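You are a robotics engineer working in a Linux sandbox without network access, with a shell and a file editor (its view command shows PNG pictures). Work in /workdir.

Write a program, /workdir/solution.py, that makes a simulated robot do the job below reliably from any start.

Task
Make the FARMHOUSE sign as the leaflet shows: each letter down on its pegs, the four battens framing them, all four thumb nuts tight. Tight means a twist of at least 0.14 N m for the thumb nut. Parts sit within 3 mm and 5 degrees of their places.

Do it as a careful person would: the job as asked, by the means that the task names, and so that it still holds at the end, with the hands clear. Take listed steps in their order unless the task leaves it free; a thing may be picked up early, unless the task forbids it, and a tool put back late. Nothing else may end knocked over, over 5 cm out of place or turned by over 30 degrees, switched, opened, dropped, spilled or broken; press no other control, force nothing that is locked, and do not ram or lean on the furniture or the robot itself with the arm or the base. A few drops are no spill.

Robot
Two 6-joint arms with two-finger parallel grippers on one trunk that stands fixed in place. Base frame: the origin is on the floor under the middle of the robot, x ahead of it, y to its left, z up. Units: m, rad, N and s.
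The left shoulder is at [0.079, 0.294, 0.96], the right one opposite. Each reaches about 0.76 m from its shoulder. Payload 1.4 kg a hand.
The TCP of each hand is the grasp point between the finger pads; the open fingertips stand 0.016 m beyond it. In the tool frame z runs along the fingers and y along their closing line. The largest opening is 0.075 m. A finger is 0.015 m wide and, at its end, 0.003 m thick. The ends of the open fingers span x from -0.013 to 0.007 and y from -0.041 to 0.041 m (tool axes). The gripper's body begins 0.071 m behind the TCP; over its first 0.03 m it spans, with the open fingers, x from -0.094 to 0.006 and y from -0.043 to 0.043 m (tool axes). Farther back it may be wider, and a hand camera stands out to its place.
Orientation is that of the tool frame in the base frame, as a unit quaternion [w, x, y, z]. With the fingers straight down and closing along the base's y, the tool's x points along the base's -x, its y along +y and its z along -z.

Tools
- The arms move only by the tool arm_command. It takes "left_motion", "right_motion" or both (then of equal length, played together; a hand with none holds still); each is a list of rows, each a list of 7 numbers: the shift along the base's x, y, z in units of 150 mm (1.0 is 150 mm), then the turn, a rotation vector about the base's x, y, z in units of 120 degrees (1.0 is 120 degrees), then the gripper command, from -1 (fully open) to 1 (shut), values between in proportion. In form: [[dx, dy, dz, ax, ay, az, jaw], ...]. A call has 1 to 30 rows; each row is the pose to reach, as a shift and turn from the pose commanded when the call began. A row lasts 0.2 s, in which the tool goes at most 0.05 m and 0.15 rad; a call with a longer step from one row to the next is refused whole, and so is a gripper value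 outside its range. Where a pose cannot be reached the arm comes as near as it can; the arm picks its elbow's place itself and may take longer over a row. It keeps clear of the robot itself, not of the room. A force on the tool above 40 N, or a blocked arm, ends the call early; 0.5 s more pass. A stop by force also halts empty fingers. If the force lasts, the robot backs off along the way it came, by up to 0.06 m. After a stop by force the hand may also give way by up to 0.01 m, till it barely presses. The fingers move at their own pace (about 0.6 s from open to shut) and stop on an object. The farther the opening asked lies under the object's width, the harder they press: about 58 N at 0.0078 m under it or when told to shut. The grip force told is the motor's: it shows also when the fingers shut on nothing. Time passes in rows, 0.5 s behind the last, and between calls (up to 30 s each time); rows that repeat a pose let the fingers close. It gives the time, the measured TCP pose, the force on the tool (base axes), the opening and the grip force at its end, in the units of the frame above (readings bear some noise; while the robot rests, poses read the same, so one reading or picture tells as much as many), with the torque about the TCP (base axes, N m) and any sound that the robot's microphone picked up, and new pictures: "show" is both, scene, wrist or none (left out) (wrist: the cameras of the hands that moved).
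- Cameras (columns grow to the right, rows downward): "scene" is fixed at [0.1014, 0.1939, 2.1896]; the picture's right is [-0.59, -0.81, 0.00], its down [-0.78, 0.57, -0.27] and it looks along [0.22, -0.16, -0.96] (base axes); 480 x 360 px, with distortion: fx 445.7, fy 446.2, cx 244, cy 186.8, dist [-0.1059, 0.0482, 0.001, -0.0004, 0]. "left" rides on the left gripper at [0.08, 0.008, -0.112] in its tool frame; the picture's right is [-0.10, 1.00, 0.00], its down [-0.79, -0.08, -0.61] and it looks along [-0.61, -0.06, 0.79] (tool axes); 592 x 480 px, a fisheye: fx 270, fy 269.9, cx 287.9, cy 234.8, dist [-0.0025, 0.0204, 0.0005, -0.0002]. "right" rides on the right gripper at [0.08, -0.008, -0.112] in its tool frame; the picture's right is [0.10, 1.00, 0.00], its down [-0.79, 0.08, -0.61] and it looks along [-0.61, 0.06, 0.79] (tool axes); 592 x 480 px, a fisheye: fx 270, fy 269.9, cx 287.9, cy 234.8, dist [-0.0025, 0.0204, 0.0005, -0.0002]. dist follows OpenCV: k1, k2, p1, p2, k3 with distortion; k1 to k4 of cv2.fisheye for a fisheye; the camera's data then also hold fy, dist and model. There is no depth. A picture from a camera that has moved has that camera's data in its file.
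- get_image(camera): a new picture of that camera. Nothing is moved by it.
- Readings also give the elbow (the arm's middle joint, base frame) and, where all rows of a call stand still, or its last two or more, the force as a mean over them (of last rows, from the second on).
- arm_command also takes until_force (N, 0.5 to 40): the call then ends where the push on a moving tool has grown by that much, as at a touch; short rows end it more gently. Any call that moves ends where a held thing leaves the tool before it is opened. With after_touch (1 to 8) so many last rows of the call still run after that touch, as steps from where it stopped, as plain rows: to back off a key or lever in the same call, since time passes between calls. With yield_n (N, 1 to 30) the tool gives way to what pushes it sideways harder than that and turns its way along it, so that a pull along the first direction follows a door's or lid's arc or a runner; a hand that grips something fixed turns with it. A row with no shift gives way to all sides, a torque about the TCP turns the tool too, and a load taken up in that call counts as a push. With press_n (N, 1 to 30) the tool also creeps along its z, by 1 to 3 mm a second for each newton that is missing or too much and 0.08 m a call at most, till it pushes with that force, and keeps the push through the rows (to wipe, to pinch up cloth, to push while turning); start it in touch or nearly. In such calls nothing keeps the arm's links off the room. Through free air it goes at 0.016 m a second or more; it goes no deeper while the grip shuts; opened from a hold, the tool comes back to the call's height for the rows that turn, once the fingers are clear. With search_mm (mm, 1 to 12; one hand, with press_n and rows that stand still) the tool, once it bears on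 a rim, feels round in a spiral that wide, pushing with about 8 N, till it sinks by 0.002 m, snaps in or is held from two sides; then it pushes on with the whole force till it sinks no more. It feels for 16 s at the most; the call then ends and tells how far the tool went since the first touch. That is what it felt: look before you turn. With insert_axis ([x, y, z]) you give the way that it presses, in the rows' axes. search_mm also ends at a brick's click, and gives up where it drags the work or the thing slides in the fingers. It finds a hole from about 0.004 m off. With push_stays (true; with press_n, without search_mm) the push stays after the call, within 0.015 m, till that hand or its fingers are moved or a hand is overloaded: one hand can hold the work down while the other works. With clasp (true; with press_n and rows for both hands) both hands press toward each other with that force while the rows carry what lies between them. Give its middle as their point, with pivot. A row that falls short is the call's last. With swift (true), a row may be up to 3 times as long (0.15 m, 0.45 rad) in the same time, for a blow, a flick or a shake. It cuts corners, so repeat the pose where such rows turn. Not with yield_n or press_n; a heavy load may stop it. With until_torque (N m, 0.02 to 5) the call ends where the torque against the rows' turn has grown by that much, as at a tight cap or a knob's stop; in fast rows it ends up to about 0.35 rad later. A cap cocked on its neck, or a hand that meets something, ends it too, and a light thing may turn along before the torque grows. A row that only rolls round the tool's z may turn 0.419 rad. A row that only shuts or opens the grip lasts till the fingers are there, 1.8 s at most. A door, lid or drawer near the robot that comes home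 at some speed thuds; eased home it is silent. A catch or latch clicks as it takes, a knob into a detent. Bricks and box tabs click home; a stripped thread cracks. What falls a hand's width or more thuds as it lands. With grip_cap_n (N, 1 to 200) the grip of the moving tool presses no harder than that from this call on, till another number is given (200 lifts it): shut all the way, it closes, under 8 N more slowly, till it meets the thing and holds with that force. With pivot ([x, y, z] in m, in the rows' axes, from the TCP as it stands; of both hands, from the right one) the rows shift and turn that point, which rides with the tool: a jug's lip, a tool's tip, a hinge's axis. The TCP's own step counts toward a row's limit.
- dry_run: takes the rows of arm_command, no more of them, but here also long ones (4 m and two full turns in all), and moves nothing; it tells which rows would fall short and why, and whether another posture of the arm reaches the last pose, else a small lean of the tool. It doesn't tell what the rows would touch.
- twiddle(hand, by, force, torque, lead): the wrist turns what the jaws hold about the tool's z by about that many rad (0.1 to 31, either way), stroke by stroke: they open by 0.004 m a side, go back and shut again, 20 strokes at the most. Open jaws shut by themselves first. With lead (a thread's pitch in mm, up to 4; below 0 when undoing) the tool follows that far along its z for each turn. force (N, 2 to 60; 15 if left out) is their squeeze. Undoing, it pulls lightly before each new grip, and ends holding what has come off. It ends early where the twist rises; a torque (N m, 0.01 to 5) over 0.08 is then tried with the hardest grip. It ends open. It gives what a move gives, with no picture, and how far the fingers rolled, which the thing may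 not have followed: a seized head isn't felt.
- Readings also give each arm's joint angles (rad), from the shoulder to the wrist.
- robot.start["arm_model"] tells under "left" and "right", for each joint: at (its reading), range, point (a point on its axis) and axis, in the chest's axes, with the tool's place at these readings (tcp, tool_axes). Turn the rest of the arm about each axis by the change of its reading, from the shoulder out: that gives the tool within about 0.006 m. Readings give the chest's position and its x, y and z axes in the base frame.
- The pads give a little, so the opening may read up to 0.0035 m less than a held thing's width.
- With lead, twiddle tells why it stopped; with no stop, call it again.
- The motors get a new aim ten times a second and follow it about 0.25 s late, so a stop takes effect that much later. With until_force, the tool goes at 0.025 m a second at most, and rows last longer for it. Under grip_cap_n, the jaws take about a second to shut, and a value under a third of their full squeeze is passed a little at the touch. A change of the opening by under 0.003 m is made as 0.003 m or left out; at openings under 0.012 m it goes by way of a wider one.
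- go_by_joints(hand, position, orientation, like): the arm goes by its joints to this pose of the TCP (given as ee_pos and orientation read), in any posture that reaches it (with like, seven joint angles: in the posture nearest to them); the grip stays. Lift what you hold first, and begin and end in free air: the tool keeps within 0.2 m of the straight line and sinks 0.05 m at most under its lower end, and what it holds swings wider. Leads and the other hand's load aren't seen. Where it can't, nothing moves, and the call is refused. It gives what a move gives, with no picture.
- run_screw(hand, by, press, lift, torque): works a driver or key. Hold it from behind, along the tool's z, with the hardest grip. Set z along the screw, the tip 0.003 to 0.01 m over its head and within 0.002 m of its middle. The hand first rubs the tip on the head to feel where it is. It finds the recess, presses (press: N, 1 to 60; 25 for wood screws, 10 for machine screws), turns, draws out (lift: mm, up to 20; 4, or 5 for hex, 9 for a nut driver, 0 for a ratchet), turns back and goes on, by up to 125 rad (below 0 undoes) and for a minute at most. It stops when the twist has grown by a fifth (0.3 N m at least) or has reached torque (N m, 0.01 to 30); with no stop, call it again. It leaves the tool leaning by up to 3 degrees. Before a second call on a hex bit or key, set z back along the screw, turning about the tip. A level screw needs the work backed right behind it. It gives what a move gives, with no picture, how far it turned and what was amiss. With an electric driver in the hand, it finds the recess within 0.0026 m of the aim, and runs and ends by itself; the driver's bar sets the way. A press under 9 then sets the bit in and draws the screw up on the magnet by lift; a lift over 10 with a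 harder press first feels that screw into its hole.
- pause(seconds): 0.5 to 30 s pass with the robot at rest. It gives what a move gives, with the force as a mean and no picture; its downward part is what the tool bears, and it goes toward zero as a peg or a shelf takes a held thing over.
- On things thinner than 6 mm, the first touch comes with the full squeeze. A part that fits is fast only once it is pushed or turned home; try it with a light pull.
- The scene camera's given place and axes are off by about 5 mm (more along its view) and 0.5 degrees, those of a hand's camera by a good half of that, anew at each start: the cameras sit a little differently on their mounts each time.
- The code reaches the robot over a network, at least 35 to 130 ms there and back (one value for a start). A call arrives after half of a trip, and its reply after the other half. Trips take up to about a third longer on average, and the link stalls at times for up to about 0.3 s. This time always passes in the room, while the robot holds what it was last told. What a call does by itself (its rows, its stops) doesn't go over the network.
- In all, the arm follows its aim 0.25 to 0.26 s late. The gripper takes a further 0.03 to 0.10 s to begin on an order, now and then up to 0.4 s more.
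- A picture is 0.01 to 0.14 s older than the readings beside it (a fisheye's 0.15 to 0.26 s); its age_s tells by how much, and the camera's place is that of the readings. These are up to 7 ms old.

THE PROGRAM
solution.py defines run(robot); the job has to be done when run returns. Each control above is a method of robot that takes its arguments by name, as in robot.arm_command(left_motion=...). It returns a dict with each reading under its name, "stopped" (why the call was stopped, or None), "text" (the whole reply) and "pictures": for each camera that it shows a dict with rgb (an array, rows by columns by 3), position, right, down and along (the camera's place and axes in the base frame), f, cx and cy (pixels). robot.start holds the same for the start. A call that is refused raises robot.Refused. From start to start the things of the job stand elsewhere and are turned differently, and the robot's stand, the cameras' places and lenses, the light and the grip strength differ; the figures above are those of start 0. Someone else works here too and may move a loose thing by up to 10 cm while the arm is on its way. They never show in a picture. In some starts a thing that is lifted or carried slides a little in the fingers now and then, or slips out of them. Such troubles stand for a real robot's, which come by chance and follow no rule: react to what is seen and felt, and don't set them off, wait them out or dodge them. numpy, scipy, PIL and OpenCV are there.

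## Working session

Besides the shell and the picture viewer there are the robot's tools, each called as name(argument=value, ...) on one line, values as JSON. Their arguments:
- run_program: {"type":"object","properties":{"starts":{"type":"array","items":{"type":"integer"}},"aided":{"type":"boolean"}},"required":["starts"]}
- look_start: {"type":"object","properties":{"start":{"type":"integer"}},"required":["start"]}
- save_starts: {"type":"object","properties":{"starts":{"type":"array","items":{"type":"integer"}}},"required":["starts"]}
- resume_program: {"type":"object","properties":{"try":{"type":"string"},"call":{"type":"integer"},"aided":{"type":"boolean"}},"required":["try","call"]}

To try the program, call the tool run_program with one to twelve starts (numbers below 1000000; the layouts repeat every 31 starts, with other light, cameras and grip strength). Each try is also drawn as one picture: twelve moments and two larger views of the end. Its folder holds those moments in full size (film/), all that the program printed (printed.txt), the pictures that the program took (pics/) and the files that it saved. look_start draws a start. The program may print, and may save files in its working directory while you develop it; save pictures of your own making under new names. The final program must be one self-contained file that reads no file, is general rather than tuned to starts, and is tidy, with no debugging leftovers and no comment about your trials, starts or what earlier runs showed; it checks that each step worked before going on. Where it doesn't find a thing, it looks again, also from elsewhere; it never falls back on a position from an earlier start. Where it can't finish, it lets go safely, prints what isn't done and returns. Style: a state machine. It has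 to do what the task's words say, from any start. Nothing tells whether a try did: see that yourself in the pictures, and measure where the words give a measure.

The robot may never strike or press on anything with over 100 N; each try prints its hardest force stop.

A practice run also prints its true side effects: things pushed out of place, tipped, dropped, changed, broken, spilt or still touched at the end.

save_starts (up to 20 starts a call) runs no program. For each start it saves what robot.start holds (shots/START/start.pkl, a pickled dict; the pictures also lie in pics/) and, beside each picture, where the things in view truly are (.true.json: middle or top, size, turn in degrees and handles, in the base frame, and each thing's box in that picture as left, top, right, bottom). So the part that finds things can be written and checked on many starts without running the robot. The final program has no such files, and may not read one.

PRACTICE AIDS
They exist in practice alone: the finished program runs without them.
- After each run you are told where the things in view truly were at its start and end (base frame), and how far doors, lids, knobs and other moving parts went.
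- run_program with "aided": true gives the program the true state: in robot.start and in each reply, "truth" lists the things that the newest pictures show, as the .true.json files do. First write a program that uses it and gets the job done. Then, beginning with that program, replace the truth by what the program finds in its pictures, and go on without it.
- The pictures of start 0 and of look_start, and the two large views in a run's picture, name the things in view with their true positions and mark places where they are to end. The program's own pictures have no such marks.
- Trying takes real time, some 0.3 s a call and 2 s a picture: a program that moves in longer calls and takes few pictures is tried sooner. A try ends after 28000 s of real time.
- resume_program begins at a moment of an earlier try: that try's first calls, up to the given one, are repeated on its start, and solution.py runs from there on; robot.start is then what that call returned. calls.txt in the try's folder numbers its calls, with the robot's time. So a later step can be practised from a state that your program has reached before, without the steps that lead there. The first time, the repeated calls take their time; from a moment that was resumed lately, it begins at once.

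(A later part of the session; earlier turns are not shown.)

```bash
cd /workdir; wc -l src/*.py; cat solution.py; cat src/p1_geometry.py src/p5_robot.py
```

```text
   139 src/p1_geometry.py
   341 src/p2_shapes.py
   169 src/p3_view.py
   273 src/p4_find.py
   329 src/p5_robot.py
   491 src/p6_plan.py
   154 src/p7_cell.py
   531 src/p8_job.py
  2427 total
import sys
sys.path.insert(0,'/workdir/dev')
import harness
def run(robot):
    harness.main(robot,stop=lambda j,n: n=='choose' and j.troubles>11)
"""Builds the FARMHOUSE sign: nine letters, two short battens, two long battens, four thumb nuts.

Every part is found in the hand cameras' pictures, measured again in the fingers and steered onto
its pegs or studs against the board as the same picture shows it. Lengths are in metres and angles
in radians; the shapes of the parts are written in millimetres.
"""
import cv2
import numpy as np
from numpy.linalg import norm

MM = 0.001
DEG = np.pi / 180
UP = np.array([0.0, 0.0, 1.0])
SIDES = ("left", "right")


# ---------------------------------------------------------------- rigid motions

def turn(vector):
    return cv2.Rodrigues(np.asarray(vector, float))[0]


def turn_vector(R):
    w = np.array([R[2, 1] - R[1, 2], R[0, 2] - R[2, 0], R[1, 0] - R[0, 1]]) / 2
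    sine, cosine = norm(w), (np.trace(R) - 1) / 2
    if cosine < -0.99:
        return cv2.Rodrigues(R)[0].ravel()
    return w * (np.arctan2(sine, cosine) / sine if sine > 1e-12 else 1.0)


def frame(R=None, at=None):
    M = np.eye(4)
    if R is not None:
        M[:3, :3] = R
    if at is not None:
        M[:3, 3] = at
    return M


def shift(x=0.0, y=0.0, z=0.0):
    return frame(at=(x, y, z))


def flat(x, y, z, yaw):
    return frame(turn(UP * yaw), (x, y, z))


def small(d):
    """The motion for six numbers: a shift and a turn vector."""
    return frame(turn(d[3:6]), d[:3])


def six(M):
    return np.r_[M[:3, 3], turn_vector(M[:3, :3])]


def inverse(M):
    return frame(M[:3, :3].T, -M[:3, :3].T @ M[:3, 3])


def apply(M, points):
    return np.asarray(points) @ M[:3, :3].T + M[:3, 3]


def between(A, B, share):
    R = turn(share * turn_vector(B[:3, :3] @ A[:3, :3].T)) @ A[:3, :3]
    return frame(R, A[:3, 3] + share * (B[:3, 3] - A[:3, 3]))


def yaw_of(M):
    return np.arctan2(M[1, 0], M[0, 0])


def tilt_of(M):
    return np.arccos(np.clip(M[2, 2], -1, 1))


def wrap(angle):
    return (angle + np.pi) % (2 * np.pi) - np.pi


def unit(v):
    return v / (norm(v, axis=-1, keepdims=True) + 1e-12)


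def quaternion(R):
    v = turn_vector(R)
    return [float(a) for a in np.r_[np.cos(norm(v) / 2), unit(v) * np.sin(norm(v) / 2)]]


# ---------------------------------------------------------------- the arm's links

DOWN = np.diag([-1.0, 1.0, -1.0])
JOINT_AXES = np.array([[0, 0, 1], [0, 1, 0], [0, 1, 0], [0, 1, 0], [1, 0, 0], [0, 0, 1]], float)
JOINT_POINTS = np.array([[60, 0, 0], [80, 0, 0], [80, 0, 264], [325, 0, 324], [325, 0, 250], [325, 0, 250]]) * MM
TOOL_AT_ZERO = frame(DOWN, np.array([281, 0, 83.7]) * MM)
SHOULDER = {"left": np.array([0, 0.3, 0.96]), "right": np.array([0, -0.3, 0.96])}
UPPER_ARM, FOREARM, WRIST = 0.264, np.hypot(0.245, 0.06), 0.074
ELBOW_STRAIGHT = -np.arctan2(0.245, 0.06)
JOINT_LOW = np.array([-1.9, -1.0, ELBOW_STRAIGHT + 0.3, -177.5 * DEG, -87.5 * DEG, -117.5 * DEG])
JOINT_HIGH = np.array([1.9, 1.9, 1.3, -2.5 * DEG, 87.5 * DEG, 117.5 * DEG])


def forward(side, q, with_jacobian=False):
    M = frame(at=SHOULDER[side])
    axes, points = [], []
    for axis, point, angle in zip(JOINT_AXES, JOINT_POINTS, q):
        axes.append(M[:3, :3] @ axis)
        points.append(apply(M, point))
        R = turn(axis * angle)
        M = M @ frame(R, point - R @ point)
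    M = M @ TOOL_AT_ZERO
    if not with_jacobian:
        return M
    return M, np.vstack([np.cross(axes, M[:3, 3] - np.array(points)).T, np.transpose(axes)])


def backward(side, M):
    """The joint angles of a tool pose, elbow up; beyond its reach the arm is taken as stretched."""
    R = M[:3, :3] @ DOWN
    wrist = M[:3, 3] - SHOULDER[side] + R @ (JOINT_POINTS[5] - TOOL_AT_ZERO[:3, 3]) - JOINT_POINTS[0]
    swing = np.arctan2(wrist[1], wrist[0])
    Q = turn(-swing * UP) @ R
    pitch = np.arctan2(Q[0, 2], Q[2, 2])
    x = np.hypot(wrist[0], wrist[1]) - 0.02 + WRIST * np.sin(pitch)
    z = wrist[2] + WRIST * np.cos(pitch)
    a, b = UPPER_ARM, FOREARM
    d = np.clip(np.hypot(x, z), 0.05, a + b - 1e-9)
    shoulder = np.arctan2(x, z) - np.arccos((a * a + d * d - b * b) / (2 * a * d))
    elbow = np.pi - np.arccos((a * a + b * b - d * d) / (2 * a * b)) + ELBOW_STRAIGHT
    return np.array([swing, shoulder, elbow, pitch - shoulder - elbow,
                     -np.arcsin(np.clip(Q[1, 2], -1, 1)), np.arctan2(Q[1, 0], Q[1, 1])])


def pointing(yaw, pitch=0.0, lean=0.0):
    """Fingers down, the camera looking toward yaw; pitch lifts the fingers that way, lean sideways."""
    return turn(UP * yaw) @ turn([0, -pitch, 0]) @ turn([lean, 0, 0]) @ DOWN


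# ---------------------------------------------------------------- where the arms truly are

PLAY = np.array([6, 29, 15, 21, 18, 14]) * 1e-3
SAG = np.array([0, 5, 3, -1, 0, 0]) * 1e-3
BACKLASH = np.array([3.2, 2, 0.5, 3, 3.4, 3.2]) * 1e-3
FLEX = np.array([0, 45, 0, 94, 88, 0]) * 1e-3
STIFFNESS = np.array([80, 80, 80, 10, 10, 10.0])
MODEL_DOUBT = np.diag(np.square([0.8 * MM] * 3 + [0.003] * 3))
FULL_OPENING = 0.075


class Calibration:
    """A Kalman filter over the board's pose and, for each arm, the errors of its readings.

    An arm has six numbers each for joint offsets, the tool's seat, backlash and flex.
    """

    def __init__(self):
        arm = np.r_[np.zeros(12), BACKLASH, FLEX]
        doubt = np.r_[[0.02] * 3, [0.06] * 3, [1.5 * MM] * 3, [0.006] * 3, [0.001] * 6, [0.02] * 6]
        self.state = np.r_[0.45, 0, 0.748, -np.pi / 2, arm, arm]
        self.covariance = np.diag(np.square(np.r_[0.2, 0.2, 0.01, 0.3, doubt, doubt]))

    @staticmethod
    def place(side):
        start = 4 + 24 * SIDES.index(side)
        return slice(start, start + 24)

    @property
    def board(self):
        return flat(*self.state[:4])

    @staticmethod
    def weight_levers(side, q):
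        M, J = forward(side, q, True)
        centre = M[:3, :3] @ [-0.044, 0, -0.1]
        return -(J[:3] + np.cross(J[3:].T, centre).T)[2]

    def terms(self, side):
        return self.state[self.place(side)].reshape(4, 6)

    def true_joints(self, side, q, way):
        offsets, _, backlash, flex = self.terms(side)
        return q + offsets - backlash * way + flex * self.weight_levers(side, q + offsets)

    def read_joints(self, side, q, way):
        offsets, _, backlash, flex = self.terms(side)
        return q - offsets + backlash * way - flex * self.weight_levers(side, q)

    def predict(self, side, q, way):
        """The tool's pose, and how its pose against the board changes with the state."""
        true = self.true_joints(side, q, way)
        M, J = forward(side, true, True)
        M = M @ small(self.terms(side)[1])
        to_tool = np.kron(np.eye(2), M[:3, :3].T)
        J = to_tool @ J
        H = np.zeros((6, len(self.state)))
        H[:3, :3] = -M[:3, :3].T
        H[:, 3] = -to_tool @ np.r_[np.cross(UP, M[:3, 3] - self.state[:3]), UP]
        H[:, self.place(side)] = np.c_[J, np.eye(6), -J * way, J * self.weight_levers(side, true)]
        return M, H

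    def doubt(self, side, q, way):
        H = self.predict(side, q, way)[1]
        return H @ self.covariance @ H.T + MODEL_DOUBT

    def loosen_board(self, amount):
        self.covariance[[0, 1, 3], [0, 1, 3]] += np.square([amount, amount, amount / 0.3])

    def update(self, side, q, way, on_board, information):
        """Takes in the tool's pose as it was seen in the board's frame."""
        noise = np.linalg.inv(information + np.eye(6)) + MODEL_DOUBT
        before = self.state.copy()
        for _ in range(3):
            M, H = self.predict(side, q, way)
            surprise = six(inverse(M) @ self.board @ on_board) + H @ (self.state - before)
            gain = self.covariance @ H.T @ np.linalg.inv(H @ self.covariance @ H.T + noise)
            self.state = before + gain @ surprise
        self.covariance -= gain @ H @ self.covariance
        self.covariance = (self.covariance + self.covariance.T) / 2
        drifting = np.arange(6) + self.place(side).start
        self.covariance[drifting, drifting] += 0.0002 ** 2
        self.loosen_board(0.05 * MM)


class Arm:
    """One arm. Friction holds each joint back by its play, so commands lead the joint by as much."""

    def __init__(self, side, calibration, reply):
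        self.side, self.calibration = side, calibration
        self.outward = -1 if side == "left" else 1
        self.mount, self.gains = None, None
        self.play = {1: PLAY - SAG, -1: PLAY + SAG}
        self.read(reply)
        self.command = self.q.copy()
        self.jaw = -1.0
        self.in_step = False
        self.refused = []

    def read(self, reply):
        q = np.array(reply[self.side + "_joint angles"])[[0, 1, 3, 4, 5, 6]] - np.array([0, 0, 1, 1, 1, 0]) * np.pi / 2
        self.q = q * ([-1, 1, 1, 1, 1, 1] if self.side == "left" else [1, 1, 1, 1, -1, -1])
        self.opening = reply[self.side + "_opening"]
        self.twist = reply[self.side + "_moment"][2]

    @property
    def way(self):
        return np.tanh(2 * (self.command - self.q) / PLAY)

    @property
    def joints(self):
        return self.calibration.true_joints(self.side, self.q, self.way)

    @property
    def seat(self):
        return small(self.calibration.terms(self.side)[1])

    @property
    def tool(self):
        return self.tool_at(self.joints)

    def tool_at(self, joints):
        """The tool's pose in the board's frame."""
        return inverse(self.calibration.board) @ forward(self.side, joints) @ self.seat

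    def joints_for(self, tool):
        return backward(self.side, self.calibration.board @ tool @ inverse(self.seat))

    def offset(self, point):
        """The level way from the arm's first axis to a point, in the board's frame."""
        return (point - apply(inverse(self.calibration.board), SHOULDER[self.side] + JOINT_POINTS[0])) * [1, 1, 0]

    def room(self, joints):
        """How far the joints keep from their ends, in radians."""
        q = joints - self.calibration.terms(self.side)[0]
        return min((q - JOINT_LOW - PLAY).min(), (JOINT_HIGH - PLAY - q).min())

    def plays(self, joints):
        """The leads that move the joints up and down; the shoulder's grow with the arm's reach."""
        load = np.array([1, 1 - 0.36 * joints[2], 1, 1, 1, 1])
        return self.play[1] * load, -self.play[-1] * load

    def commands_for(self, path, push=None):
        """Commands that take the true joints along a path; push is a force to add at its end."""
        aim, command, commands = self.joints, self.command.copy(), []
        travel = np.abs(path - aim).max(0)
        present = np.clip(self.command - self.q, -1.4 * PLAY, 1.4 * PLAY) * (travel < 0.02)
        resting = (travel <= 0.001) & ((np.arange(6) == 2) | (push is not None))
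        command = np.where(resting, self.q + np.mean(self.plays(aim), 0), command)
        self.last_way = np.zeros(6)
        for joints in path:
            way = np.sign(joints - aim) * (np.abs(joints - aim) > 0.001)
            up, down = self.plays(joints)
            lead = np.where(way > 0, np.maximum(up, present), np.minimum(down, present))
            command = np.where(way != 0, self.calibration.read_joints(self.side, joints, way) + lead, command)
            aim = np.where(way != 0, joints, aim)
            self.last_way = np.where(way != 0, way, self.last_way)
            commands.append(command)
        if push is not None:
            commands += [command + share * self.strain(np.r_[push, 0, 0, 0]) for share in (0.33, 0.67, 1)]
        return list(np.clip(commands, JOINT_LOW - [0, 0, 0.15, 0, 0, 0], JOINT_HIGH))

    def strain(self, wrench):
        """What a force and a torque at the tool, in the board's axes, add to the joints' commands."""
        return self.rates(self.tool[:3, 3]).T @ wrench / STIFFNESS

    def rates(self, point):
        """How a point that rides with the tool shifts and turns for each joint, in the board's axes."""
        M, J = forward(self.side, self.joints, True)
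        board = self.calibration.board
        lever = apply(board, point) - M[:3, 3]
        return np.kron(np.eye(2), board[:3, :3].T) @ np.r_[J[:3] + np.cross(J[3:].T, lever).T, J[3:]]

    def line(self, start, goal, step=0.012):
        """The true joint angles along a straight move of the tool."""
        size = max(norm(goal[:3, 3] - start[:3, 3]), 0.3 * norm(six(inverse(start) @ goal)[3:]))
        return [self.joints_for(between(start, goal, share)) for share in np.linspace(0, 1, int(size / step) + 2)[1:]]

    def learn_play(self, before):
        for way, lead in zip((1, -1), self.plays(self.q)):
            sure = (self.last_way == way) & (way * (self.q - before) > 0.004)
            ratio = np.clip((self.command - self.q) / lead, 0.4, 1.6)
            self.play[way] = np.where(sure, self.play[way] * (0.9 + 0.1 * ratio), self.play[way])


class Trouble(Exception):
    """A step did not work."""


class Body:
    """The robot: moves the arms along paths of true joint angles and takes pictures."""

    def __init__(self, robot):
        self.robot = robot
        self.calibration = Calibration()
        self.arms = {side: Arm(side, self.calibration, robot.start) for side in SIDES}

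    def read(self, reply):
        for arm in self.arms.values():
            arm.read(reply)
        return reply

    def take_command(self, arm):
        """Rows count from the commanded pose, which only a move by joints states outright."""
        M = forward(arm.side, np.clip(arm.q, JOINT_LOW, JOINT_HIGH))
        for rise in (0.01, 0.04):
            goal = shift(z=rise) @ M
            try:
                self.robot.go_by_joints(hand=arm.side, position=goal[:3, 3].tolist(), orientation=quaternion(goal[:3, :3]))
            except self.robot.Refused:
                continue
            arm.command, arm.in_step = backward(arm.side, goal), True
            break
        self.read(self.robot.pause(seconds=0.5))

    @staticmethod
    def rows(arm, commands, jaw):
        origin = forward(arm.side, arm.command)
        poses = [forward(arm.side, command) for command in commands]
        return [[*((M[:3, 3] - origin[:3, 3]) / 0.15).tolist(),
                 *(turn_vector(M[:3, :3] @ origin[:3, :3].T) / (120 * DEG)).tolist(), float(jaw)] for M in poses]

    def send(self, commands, **options):
        """Plays equally long lists of joint commands, by arm."""
        steps = {arm: [arm.command] for arm in commands}
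        for index in range(len(next(iter(commands.values())))):
            size = 0
            for arm, own in commands.items():
                A, B = forward(arm.side, steps[arm][-1]), forward(arm.side, own[index])
                size = max(size, norm(B[:3, 3] - A[:3, 3]) / 0.045, norm(six(inverse(A) @ B)[3:]) / 0.135)
            for arm, own in commands.items():
                steps[arm] += list(np.linspace(steps[arm][-1], own[index], int(size) + 2)[1:])
        for first in range(1, len(next(iter(steps.values()))), 22):
            batch = {arm: own[first:first + 22] for arm, own in steps.items()}
            self.play({arm: self.rows(arm, own, arm.jaw) for arm, own in batch.items()},
                      {arm: own[-1] for arm, own in batch.items()}, **options)

    def play(self, rows, ends, **options):
        """Plays rows, by arm, that end at the given joint commands."""
        reply = self.read(self.robot.arm_command(**{arm.side + "_motion": own for arm, own in rows.items()}, **options))
        short = bool(reply["stopped"]) or "short" in reply["text"]
        for arm, end in ends.items():
            arm.command = arm.q.copy() if short else end
            arm.in_step &= not short
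        if short:
            raise Trouble("the move ended early: " + (reply["stopped"] or "out of reach"))

    def follow(self, paths, push=None, free=True):
        """Takes arms along paths of true joint angles, together, and lets them come to rest."""
        for arm, path in paths.items():
            if min(joints[2] for joints in path) < ELBOW_STRAIGHT + 0.01:
                raise Trouble("the way is out of reach")
            if not arm.in_step:
                self.take_command(arm)
        before = {arm: arm.q for arm in paths}
        commands = {arm: arm.commands_for(path, push) for arm, path in paths.items()}
        length = max(map(len, commands.values())) + 2
        self.send({arm: own + own[-1:] * (length - len(own)) for arm, own in commands.items()})
        if free and push is None:
            for arm in paths:
                arm.learn_play(before[arm])

    def move(self, goals, step=0.012, **options):
        """Moves tools, by arm, straight to their poses."""
        starts = {arm: arm.tool for arm in goals}
        size = max(max(norm(goals[arm][:3, 3] - M[:3, 3]), 0.3 * norm(six(inverse(M) @ goals[arm])[3:]))
                   for arm, M in starts.items())
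        shares = np.linspace(0, 1, int(size / step) + 2)[1:]
        self.follow({arm: [arm.joints_for(between(M, goals[arm], share)) for share in shares]
                     for arm, M in starts.items()}, **options)

    def settle(self, goals, tolerance):
        """Moves tools to their poses, again where the readings show them off."""
        for _ in range(3):
            self.move(goals, 0.007)
            goals = {arm: goal for arm, goal in goals.items() if norm(arm.tool[:3, 3] - goal[:3, 3]) > tolerance}
            if not goals:
                break

    def stir(self, arms, force, twist):
        """Lets tools that bear on something push once round sideways, and twist to and fro."""
        wrenches = [np.r_[force * np.cos(angle), force * np.sin(angle), 0, 0, 0, twist * np.sin(2 * angle + force)]
                    for angle in np.arange(0, 391, 30) * DEG] + [np.zeros(6)]
        self.send({arm: [arm.command + arm.strain(wrench) for wrench in wrenches] for arm in arms})

    def stroke(self, arm, path, opening, squeeze):
        """Opens the fingers, swings along a path of true joint angles, grips and swings back."""
        commands = arm.commands_for(np.array(path + path[-2::-1]))
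        out, back = commands[:len(path)], commands[len(path):]
        rows = (self.rows(arm, [arm.command] + out + out[-1:], 1 - 2 * opening / FULL_OPENING)
                + self.rows(arm, out[-1:] + back + back[-1:], 1.0))
        arm.jaw = 1.0
        self.play({arm: rows}, {arm: back[-1]}, swift=True, grip_cap_n=squeeze)

    def allows(self, arm, tool):
        """Whether the robot would go to a pose without meeting itself; notes a pose that it would not."""
        joints = arm.joints_for(tool)
        commands = np.linspace(arm.command, self.calibration.read_joints(arm.side, joints, 0), 6)[1:]
        reply = self.robot.dry_run(**{arm.side + "_motion": self.rows(arm, commands, arm.jaw)})
        short = "5" in reply.get(arm.side + " hand would fall short", "").split("(")[0]
        if short:
            arm.refused.append(joints)
        return not short

    def relax(self, arms):
        """Takes the push out of arms, so that they stay where they are when the fingers let go."""
        self.send({arm: [arm.q + np.mean(arm.plays(arm.q), 0)] * 2 for arm in arms})

    def jaws(self, openings):
        for arm, opening in openings.items():
            arm.jaw = float(np.clip(1 - 2 * opening / FULL_OPENING, -1, 1))
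        self.send({arm: [arm.command] * 3 for arm in openings}, grip_cap_n=200)

    def look(self, arm):
        picture = self.robot.get_image(camera=arm.side)["pictures"][arm.side]
        if arm.mount is None:
            self.find_fingers(arm, picture)
        return View(picture, arm.tool, arm.mount, arm.opening, np.ones(3) if arm.gains is None else arm.gains)

    @staticmethod
    def find_fingers(arm, picture):
        """Takes the camera's place on the hand from the outline of the fingers."""
        mount = nominal_mount(arm.side)
        view = View(picture, np.eye(4), mount, arm.opening, np.ones(3))
        prior = np.diag(1 / np.square([5 * MM] * 3 + [1e-5] * 3))
        fit = view.align(finger_edges(arm.opening), inverse(mount), prior, (14, 8, 4, 2, 2))
        arm.mount = inverse(fit.pose) if fit.share > 0.6 else mount
```

```bash
cd /workdir; cat src/p6_plan.py
```

```text
# ---------------------------------------------------------------- the table and what lies on it

BOARD_SOLID = (BOARD, shift(z=MAT_Z / 2))
PINS = [(PIN, frame(at=foot)) for foot in PEGS] + [(STUD, frame(at=foot)) for foot in STUDS]
PLACES = {LETTERS[name]: [letter_place(name)] for name in WORD}
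PLACES[SHORT] = [flat(side * STUD_X * MM, 0, SHORT.height / 2, np.pi / 2) for side in (-1, 1)]
PLACES[LONG] = [shift(0, side * STUD_Y * MM, LONG.height / 2) for side in (-1, 1)]
PLACES[NUT] = [frame(at=foot + UP * (LONG.height + NUT.height / 2)) for foot in STUDS]
LEAFLET_X, LEAFLET_Y, WALL_X = 0.29, 0.2, 0.6
STEPS = ("letter", "short batten", "long batten", "nut")


def gap_to(solids, points):
    """The least distance of points from (shape, pose) solids, up to 30 mm."""
    least = 30 * MM
    low, high = points.min(0), points.max(0)
    for shape, pose in solids:
        centre = pose[:3, 3]
        if norm(centre - np.clip(centre, low, high)) < shape.radius + shape.height + least:
            least = min(least, shape.gap((points - centre) @ pose[:3, :3]).min())
    return least


def height_above_ground(points):
    return min(points[:, 2].min() - TABLE_Z, gap_to([BOARD_SOLID, (MAT, MAT_PLACE)], points))


def on_table(shape, pose):
    """Whether a part could lie there; the pictures on the leaflet are no parts."""
    x, y, z = pose[:3, 3]
    on_leaflet = abs(x) < LEAFLET_X - 0.05 and y > (LEAFLET_Y if shape.kind == "letter" else LEAFLET_Y + 0.08)
    return abs(x) < 0.62 and -0.21 < y < 0.42 and TABLE_Z - 8 * MM < z < 50 * MM and not on_leaflet


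class Part:
    """A part of the kit: its pose in the board's frame, if known, and the place it has been put on.

    For a nut, rounds counts how often it has been found tight.
    """

    def __init__(self, shape):
        self.shape = shape
        self.pose, self.merit, self.place = None, 0.0, None
        self.last_seen = None
        self.failures = 0
        self.inspected, self.rounds = False, 0

    def forget(self):
        if self.pose is not None:
            self.last_seen = self.pose[:3, 3]
        self.pose, self.merit, self.place = None, 0.0, None
        self.inspected = False

    def covers(self, shape, pose):
        """Whether another thing at that pose would be this one, seen again."""
        offset = pose[:3, 3] - self.pose[:3, 3]
        return ((norm(offset[:2]) < 20 * MM and abs(offset[2]) < 11 * MM)
                or self.shape.gap(apply(inverse(self.pose), pose[:3, 3])) < 5 * MM
                or shape.gap(apply(inverse(pose), self.pose[:3, 3])) < 5 * MM)


class Lost(Trouble):
    """A part is not where it should be."""

    def __init__(self, part):
        super().__init__(f"the {part.shape.name} does not show where it should be")
        part.forget()


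class Table:
    """What is known of the parts."""

    def __init__(self):
        self.parts = [Part(shape) for shape, places in PLACES.items() for _ in places]

    def solids(self, but=None):
        return [(part.shape, part.pose) for part in self.parts if part.pose is not None and part is not but]

    def landmarks(self):
        return [(part.shape, part.pose) for part in self.parts if part.place is not None and part.shape is not NUT]

    def missing(self):
        return [part for part in self.parts if part.pose is None]

    def open_parts(self):
        """The parts of the first step that is not done."""
        for kind in STEPS:
            parts = [part for part in self.parts if part.shape.kind == kind and part.place is None]
            if parts:
                return parts
        return []

    def free_places(self, shape):
        return [place for place in PLACES[shape] if not any(part.place is place for part in self.parts)]

    def note(self, shape, fit):
        """Takes in a sighting, unless a better one contradicts it."""
        rivals = [part for part in self.parts if part.pose is not None and part.covers(shape, fit.pose)]
        if not on_table(shape, fit.pose) or any(part.place is not None or part.merit >= fit.merit for part in rivals):
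            return
        loose = [part for part in self.parts if part.shape is shape and part.place is None]
        own = min(loose, key=lambda part: (part not in rivals, part.merit), default=None)
        if own is not None and own.merit < fit.merit:
            for part in rivals:
                part.forget()
            own.pose, own.merit, own.inspected = fit.pose, fit.merit, False

    def search(self, view, around, reach, floor=MAT_Z):
        """Looks in a picture for the kinds of parts that are missing or doubtful."""
        wanted = {part.shape for part in self.parts if part.place is None
                  and (part.pose is None or (part.shape.kind == "letter" and part.merit < 0.6 * part.shape.size))}
        names = [name for name in WORD if LETTERS[name] in wanted]
        found = [(LETTERS[name], fit) for name, fit in find_letters(view, names, floor, around, reach)] if names else []
        if SHORT in wanted:
            found += [(SHORT, fit) for fit in find_battens(view, SHORT, floor, around, reach + 0.05, np.arange(0, 180, 4) * DEG)]
        if LONG in wanted:
            found += [(LONG, fit) for fit in find_battens(view, LONG, floor, around, 0.35, np.arange(-21, 21.1, 1.5) * DEG)]
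        if NUT in wanted:
            found += [(NUT, fit) for fit in find_nuts(view, floor, around, reach + 0.05)]
        for shape, fit in sorted(found, key=lambda pair: -pair[1].merit):
            if fit.share > 0.75:
                fit.pose = resting(shape, fit.pose, view.eye)
                self.note(shape, fit)


# ---------------------------------------------------------------- planning holds and moves

PAD = np.array([0, 0, 10 * MM])
HOVER = 35 * MM
GIVE = 4 * MM
LEANS = (0, 6, -6, 12, -12, 18, -18, 24, -24, 30, -30, 36, -36)
PITCHES = np.array([10, 0, 20, 30, 40, -12]) * DEG
SCREWING_PITCH, NUT_YAW = 10 * DEG, 125 * DEG
FETCHING_PITCHES = np.array([-33, -22, -6, 10, 24, 36, 47]) * DEG
FARTHEST_NUT = 0.675
RELEASE_TILTS = np.array([0, 14, 54, 100, 122, 180]) * DEG
NUT_STOPS = [(x, y) for x in (-0.372, 0.372) for y in np.arange(-0.11, 0.12, 0.055)]
NUT_STOPS += [(x, y) for x in np.arange(-0.21, 0.22, 0.07) for y in (-0.12, 0.12)]


def hand_outline():
    """Points on one finger, with the jaws shut, and on the hand's body and camera."""
    finger = []
    for z in (16, 12, 8, 4, 0, -6, -12, -20, -28, -38, -47, -56):
        thickness = np.interp(z, FINGER_BACK[::-1, 2], FINGER_BACK[::-1, 1])
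        far = np.interp(z, [-56, *FINGER_PAD[:0:-1, 2]], [-71, *FINGER_PAD[:0:-1, 0]]) - 1
        finger += [(x, y, z) for x in np.linspace(far, 6.5, int((6.5 - far) / (4 if z > -10 else 8)) + 2)
                   for y in (0, thickness)]
    body = [(x, y, -60) for x in np.linspace(-94, 10, 11) for y in np.linspace(-46, 46, 9)]
    camera = [(x, y, z) for x in (68, 94) for y in (-21, 0, 21) for z in (-99, -123)]
    return np.array(finger) * MM, np.array(body + camera) * MM


FINGER_POINTS, BODY_POINTS = hand_outline()
WRIST_POINTS = np.array([(-44, 0, -166), (-44, 0, -240)]) * MM


def over_the_wall(tool):
    """How much too near the hand or the wrist comes to the wall at the table's right end."""
    return max(apply(tool, BODY_POINTS)[:, 0].max() + 15 * MM, apply(tool, WRIST_POINTS)[:, 0].max() + 90 * MM) - WALL_X


def hand_points(opening):
    finger = FINGER_POINTS + [0, opening / 2, 0]
    return np.vstack([finger, finger * [1, -1, 1], BODY_POINTS])


def hand_gap(part, solids, points):
    """The room around a hand's points. A nut may sit deeper or shallower than planned, so the body needs more."""
    gap = gap_to(solids, points)
    return min(gap, gap_to(solids, points[-len(BODY_POINTS):]) - 6 * MM) if part.shape is NUT else gap


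def reach_cost(arm, tool):
    """How awkward a pose is for an arm; infinite where it is out of reach or too near the trunk."""
    joints = arm.joints_for(tool)
    room = arm.room(joints)
    body = apply(tool, BODY_POINTS)
    ahead, aside, _ = apply(arm.calibration.board, body).T
    inward = aside * arm.outward
    near = ahead[inward > -0.25].min(initial=1)
    if (room < 0.01 or inward.max() > 0.24 or near < 0.14 or over_the_wall(tool) > 0
            or any(np.abs(joints - other).max() < 0.12 for other in arm.refused)):
        return np.inf
    x, y, z = tool[:3, 3]
    front = np.maximum(LEAFLET_Y, (z < 0.06) * (y + 0.01 - np.maximum(np.sign(x) * (x - body[:, 0]) - 0.03, 0)))
    leaflet = (body[:, 1] - front - 0.2 * body[:, 2])[np.abs(body[:, 0]) < LEAFLET_X + 0.06 * (z < 0.06)].max(initial=0)
    stretch, fold = max(-20 * DEG - joints[2], 0), max(joints[2] - 45 * DEG, 0)
    return 8 * max(0.2 - room, 0) + stretch + 4 * stretch ** 2 + 6 * fold + 60 * (max(0.175 - near, 0) + leaflet)


def pose_cost(arm, tool):
    """The reach cost of a pose together with the way up from it."""
    cost = reach_cost(arm, tool)
    return cost if np.isinf(cost) else max(cost, reach_cost(arm, shift(z=HOVER) @ tool))


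class Hold:
    """A way to hold a part: the tool in the part's frame as it comes to grip, and once it has gripped.

    A pressed hold is taken with the fingertips on the ground.
    """

    def __init__(self, coming, tool, width, cost, pressed=False):
        self.coming, self.tool, self.width, self.cost, self.pressed = coming, tool, width, cost, pressed
        self.opening = min(width + 16 * MM, FULL_OPENING)


def tips_down(R, middle, floor, opening):
    """The tool, turned by R, with its pads around a vertical line and its fingertips just over a floor."""
    tool = frame(R, middle - R @ PAD)
    return shift(z=floor + 2 * MM - apply(tool, hand_points(opening)[:-len(BODY_POINTS)])[:, 2].min()) @ tool


def holds_on(shape, grips, lean):
    """Holds on a flat part; a batten that is taken with a lean turns square to the pads as they close."""
    for rank, (x, y, closing, width) in enumerate(grips):
        for flip in (0, 180):
            for pitch in PITCHES:
                R, low = pointing((closing - 90 + flip) * DEG, pitch), -shape.height / 2
                for rise in (0, 3 * MM) if abs(lean) < 15 * DEG else (0,):
                    height = low + rise + (9.5 + 6.5 * abs(np.sin(pitch)) - 6 * (1 - np.cos(pitch))) * MM
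                    middle = np.array([x * MM, y * MM, height])
                    tool, leaning = frame(R, middle - R @ PAD), turn([lean, 0, 0]) @ R
                    coming = frame(leaning, middle + UP * 12 * MM * abs(np.sin(lean)) - leaning @ PAD)
                    if abs(lean) > 15 * DEG:
                        coming = tips_down(leaning, middle, low, (width + 16) * MM)
                    cost = 0.2 * rank + 1.5 * abs(pitch - 8 * DEG) + 6 * abs(lean) + rise / (3 * MM)
                    yield Hold(coming, tool, width * MM, cost, abs(lean) > 15 * DEG)


def holds_on_nut(pose, pitches):
    """Holds on a nut's knob. The gripped nut's frame has its y along the pads' closing line."""
    axis, centre = pose[:3, 2], pose[:3, 3]
    floor, heading = centre[2] + (NUT.rim @ pose[2, :3]).min(), np.arctan2(axis[1], axis[0])
    for yaw in heading + np.arange(0, 360, 15) * DEG:
        for pitch in pitches:
            R = pointing(yaw, pitch)
            skew = axis @ R[:, 1]
            if abs(skew) < 0.6:
                square = unit(axis - skew * R[:, 1])
                gripped = frame(np.c_[np.cross(R[:, 1], square), R[:, 1], square], centre)
                coming = tips_down(R, centre + axis * 1.5 * MM + R[:, 2] * 3 * MM, floor, NUT.WIDTH + 16 * MM)
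                tool = inverse(gripped) @ shift(z=-2 * MM) @ coming
                tool[1, 3] = 0
                cost = abs(pitch - SCREWING_PITCH) + 6 * abs(skew) + 8 * max(pitch - 45 * DEG, -25 * DEG - pitch, 0)
                yield Hold(inverse(pose) @ coming, tool, NUT.WIDTH, cost, True)


class Plan:
    """Which arms take a part by which holds, and where to; place is None for a stop on the way."""

    def __init__(self, part, holds, goal, place, cost):
        self.part, self.holds, self.goal, self.place, self.cost = part, holds, goal, place, cost


class Planner:
    def __init__(self, table, arms):
        self.table, self.arms = table, arms
        self.tried = []

    def obstacles(self, part, pose):
        return self.table.solids(but=part) + PINS + ([BOARD_SOLID] if pose[2, 3] < 5 * MM else [])

    def pick_cost(self, arm, part, pose, hold):
        """The cost of taking a part with a hold; sets the hold's opening to what leaves most room."""
        tool = pose @ hold.coming
        cost = pose_cost(arm, tool)
        if np.isinf(cost):
            return cost
        solids, best = self.obstacles(part, pose) + [(part.shape, pose)], -1
        for spare in (16,) if hold.pressed else (16, 11, 7):
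            opening = min(hold.width + spare * MM, FULL_OPENING)
            points = apply(tool, hand_points(opening))
            gap = hand_gap(part, solids, points) if height_above_ground(points) > 1.5 * MM else -1
            if gap > best:
                best, hold.opening = gap, opening
            if best > 5 * MM:
                break
        tried = sum(side == arm.side and norm(six(inverse(other) @ tool) * [1, 1, 1, 0.1, 0.1, 0.1]) < 0.02
                    for side, other in self.tried)
        return cost + hold.cost + 2 * tried + max(6 - best / MM, 0) ** 2 / 6 if best > 1 * MM else np.inf

    def put_cost(self, arm, part, goal, tool_in_part, width, give=0.0):
        """The cost of putting a held part down; give is how far the fingertips may reach below the ground."""
        tool = shift(z=GIVE * (part.shape is NUT and goal[2, 3] > LONG.height)) @ goal @ tool_in_part
        points = apply(tool, hand_points(width + 5 * MM))
        if points[-len(BODY_POINTS):, 2].min() < MAT_Z + 6 * MM:
            return np.inf
        cost = pose_cost(arm, tool)
        if np.isinf(cost):
            return cost
        gap = hand_gap(part, self.obstacles(part, goal), points)
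        if gap < 0.5 * MM or height_above_ground(points + UP * give) < 0.5 * MM:
            return np.inf
        return cost + max(4 - gap / MM, 0) ** 2 / 6

    def picks(self, part, pose, pitches=(SCREWING_PITCH,)):
        """For each team of arms, the holds that each of them can get, cheapest first."""
        shape = part.shape
        leans = np.array(LEANS if isinstance(shape, Batten) else [0]) * DEG
        for team in [self.arms] if shape is LONG else [[arm] for arm in self.arms]:
            for lean in leans:
                options = {}
                for arm in team:
                    holds = holds_on_nut(pose, pitches) if shape is NUT else self.holds(arm, shape, pose, lean)
                    costs = [(self.pick_cost(arm, part, pose, hold), hold) for hold in holds]
                    options[arm] = sorted((pair for pair in costs if np.isfinite(pair[0])), key=lambda pair: pair[0])
                if all(options.values()):
                    yield options
                    if max(own[0][0] for own in options.values()) < 0.6:
                        break

    @staticmethod
    def holds(arm, shape, pose, lean):
        """The holds on a flat part; on a long batten, those at the arm's own end that look outward."""
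        if shape is not LONG:
            return holds_on(shape, shape.grips, lean)
        grips = [grip for grip in shape.grips if grip[0] * pose[0, 0] * arm.outward > 0]
        return [hold for hold in holds_on(shape, grips, lean) if hold.tool[0, 0] * hold.tool[0, 3] > 0]

    def best(self, part, picks, goals):
        """The cheapest plan that takes a part to one of the (goal, place) pairs, or None."""
        best = None
        for options in picks:
            for goal, place in goals:
                holds, total = {}, 0.0
                for arm, own in options.items():
                    least = np.inf
                    for cost, hold in own:
                        if cost < least:
                            cost += self.put_cost(arm, part, goal, hold.tool, hold.width, GIVE * hold.pressed)
                            if cost < least:
                                least, holds[arm] = cost, hold
                    total += least / len(options)
                if np.isfinite(total) and (best is None or total < best.cost):
                    best = Plan(part, holds, goal, place, total)
        return best

    def goals(self, shape):
        if shape is NUT:
            turns = (NUT_YAW,)
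        else:
            turns = (0, np.pi) if shape.symmetric else (0,)
        return [(place @ flat(0, 0, 0, yaw), place) for place in self.table.free_places(shape) for yaw in turns]

    def direct(self, part, pose):
        if part.shape is NUT and tilt_of(pose) > 20 * DEG:
            return None
        return self.best(part, list(self.picks(part, pose)), self.goals(part.shape))

    def stops(self, part):
        """Free poses on the mat for a part, those nearest to where it belongs first."""
        shape = part.shape
        spots = [(x, -0.118) for x in np.arange(-0.36, 0.361, 0.02)]
        spots += [(side * 0.365, y) for side in (-1, 1) for y in np.arange(-0.1, 0.11, 0.025)]
        homes = np.array([place[:2, 3] for place in self.table.free_places(shape)] or [part.pose[:2, 3]])
        spots.sort(key=lambda spot: norm(homes - spot, axis=1).min() + 0.3 * norm(part.pose[:2, 3] - spot))
        solids = self.table.solids(but=part) + [BOARD_SOLID]
        rim = shape.rim * [1, 1, 0]
        for x, y in spots:
            poses = [flat(x, y, MAT_Z + shape.height / 2, yaw) for yaw in np.arange(0, 360, 30) * DEG]
            poses = [pose for pose in poses if gap_to(solids, apply(pose, rim)) > 13 * MM
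                     and (np.abs(apply(inverse(MAT_PLACE) @ pose, rim)[:, :2]) < MAT.outline.max(0) + 4 * MM).all()]
            if poses:
                yield poses

    def by_way_of_a_stop(self, part):
        """A plan that first lays a part down where it can be taken better, or None."""
        picks, best = list(self.picks(part, part.pose)), None
        if not picks:
            return None
        for count, poses in enumerate(self.stops(part)):
            for pose in poses:
                first = self.best(part, picks, [(pose, None)])
                second = first and (best is None or first.cost < best.cost) and self.direct(part, pose)
                if second and (best is None or first.cost + second.cost < best.cost):
                    first.cost += second.cost
                    best = first
            if best and count >= 1:
                break
        return best

    def onward_cost(self, part, spot, upright):
        """How well a nut could go on from a stop: to a stud if it stands upright, else by another turn."""
        pose = lying(NUT, np.eye(3), np.r_[spot, 0])
        if gap_to(self.table.solids(but=part), pose[None, :3, 3]) < 29 * MM:
            return np.inf
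        if not upright:
            return 15 * min(abs(norm(arm.offset(pose[:3, 3])) - 0.38) for arm in self.arms) + 2 * (abs(spot[0]) < 0.3)
        onward = self.direct(part, pose)
        homes = [norm(place[:2, 3] - spot) for place in self.table.free_places(NUT)]
        return onward.cost if onward else 5 + 10 * min(homes, default=0)

    def nut_stop(self, part):
        """A plan that lays a nut on a stop, as nearly upright as one move can turn it, or None."""
        picks = []
        for options in self.picks(part, part.pose, FETCHING_PITCHES):
            (arm, own), = options.items()
            by_angle = {round(np.arctan2(*hold.tool[[0, 2], 2]) / (5 * DEG)): (cost, hold) for cost, hold in own[::-1]}
            picks.append({arm: sorted(by_angle.values(), key=lambda pair: pair[0])})
        best, onward = None, {}
        for tilt in RELEASE_TILTS[RELEASE_TILTS < tilt_of(part.pose) + 20 * DEG]:
            upright = tilt < 20 * DEG
            turns = [turn(UP * yaw) @ turn([0, way * tilt, 0]) for yaw in np.arange(0, 360, 30) * DEG for way in (1, -1)]
            for spot in NUT_STOPS:
                plan = self.best(part, picks, [(lying(NUT, R, np.r_[spot, 0]), None) for R in turns])
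                if plan and (not best or plan.cost + 3 * tilt < best.cost):
                    if (spot, upright) not in onward:
                        onward[spot, upright] = self.onward_cost(part, spot, upright)
                    plan.cost += 3 * tilt + 4 * (not upright) + onward[spot, upright]
                    best = plan if plan.cost < (best.cost if best else np.inf) else best
        return best

    def plan(self, part):
        direct = self.direct(part, part.pose)
        if direct and (direct.cost < 3 or part.shape is LONG):
            return direct
        other = self.nut_stop(part) if part.shape is NUT else self.by_way_of_a_stop(part)
        return other if other and (not direct or other.cost + 1.5 < direct.cost) else direct

    def pull(self, part):
        """For a nut out of reach: an arm, its tool with a fingertip on the nut's top, and a way nearer; else None."""
        top = part.pose[:3, 3] + UP * NUT.height / 2
        arm = min(self.arms, key=lambda arm: norm(arm.offset(top)))
        if norm(arm.offset(top)) < FARTHEST_NUT:
            return None
        away = unit(arm.offset(top))
        way = -away * np.clip((top[1] - MAT_EDGE - 20 * MM) / away[1], 20 * MM, 55 * MM)
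        best, least = None, np.inf
        for yaw in np.arctan2(away[1], away[0]) + np.arange(-45, 46, 15) * DEG:
            for pitch in np.arange(42, 67, 3) * DEG:
                for roll in np.array([-90, -75, 75, 90]) * DEG:
                    R = pointing(yaw, pitch) @ turn(UP * roll)
                    tool = frame(R, top + R[:, 2] * [1, 1, 0] * 7 * MM + UP * 2 * MM - R[:, 2] * 16 * MM)
                    stroke = [shift(*(share * way - UP * 8 * MM)) @ tool for share in (0, 1)]
                    cost = max(pose_cost(arm, pose) for pose in stroke) + 4 * pitch + abs(np.cos(roll))
                    if cost < least:
                        points = np.vstack([apply(pose, hand_points(0)) for pose in stroke])
                        if min(height_above_ground(points), gap_to(self.obstacles(part, part.pose), points)) > 3 * MM:
                            best, least = (arm, tool, way), cost
        return best

    @staticmethod
    def swing(arm, place, grasp, height, until=None):
        """True joint angles that turn a hand about a stud, from as far clockwise as it gets to the other end."""
        def tool(yaw):
            turned = place @ flat(0, 0, 0, yaw) @ grasp
            return shift(z=height - turned[2, 3]) @ turned

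        def reached(yaw):
            return arm.room(arm.joints_for(tool(yaw))) > 0.17 and np.isfinite(reach_cost(arm, tool(yaw)))

        ends = [NUT_YAW, NUT_YAW]
        for end, step in ((0, -4 * DEG), (1, 4 * DEG)):
            while reached(ends[end] + step):
                ends[end] += step
        low, high = ends[0], ends[1] if until is None else until
        return [arm.joints_for(tool(yaw)) for yaw in np.linspace(low, high, int((high - low) / 0.38) + 2)]

    def side_view(self, part, sights):
        """An arm and a pose from which a nut shows from the side, unlike the earlier sights; or None."""
        pose, best, least = lying(NUT, np.eye(3), part.pose[:3, 3]), None, np.inf
        for hold in holds_on_nut(pose, FETCHING_PITCHES):
            tool = shift(z=HOVER) @ pose @ hold.coming
            sight = unit(apply(tool, nominal_mount("left")[:3, 3]) - pose[:3, 3])
            apart = min([norm(sight - other) for other in sights] + [1.0])
            cost = 6 * (1 - apart) + (2 if sights else 6) * abs(np.arccos(sight[2]) - 62 * DEG)
            if cost < least and gap_to(self.table.solids() + PINS, apply(tool, hand_points(hold.opening))) > 8 * MM:
                for arm in self.arms:
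                    if cost + reach_cost(arm, tool) < least:
                        best, least = (arm, tool), cost + reach_cost(arm, tool)
        return best

    @staticmethod
    def viewpoint(arm, spot, distance, yaw=None):
        """A pose from which the arm's camera sees a spot well, or None."""
        sight = np.array([-np.sin(20 * DEG), 0, np.cos(20 * DEG)])
        best, least = None, np.inf
        for own in np.arange(0, 360, 30) * DEG:
            for pitch in np.array([-25, -10, 5, 20, 35]) * DEG:
                R = pointing(own, pitch)
                for stretch in (1, 1.25, 1.55):
                    tool = frame(R, spot - R @ (stretch * distance * sight + nominal_mount(arm.side)[:3, 3]))
                    cost = abs(pitch + 10 * DEG) + 2 * (stretch - 1)
                    cost += 0.3 * abs(arm.joints_for(tool)[5]) if yaw is None else abs(wrap(own - yaw))
                    if cost < least and apply(tool, hand_points(FULL_OPENING))[:, 2].min() > 55 * MM:
                        cost += reach_cost(arm, tool)
                        if cost < least:
                            best, least = tool, cost
        return best
```

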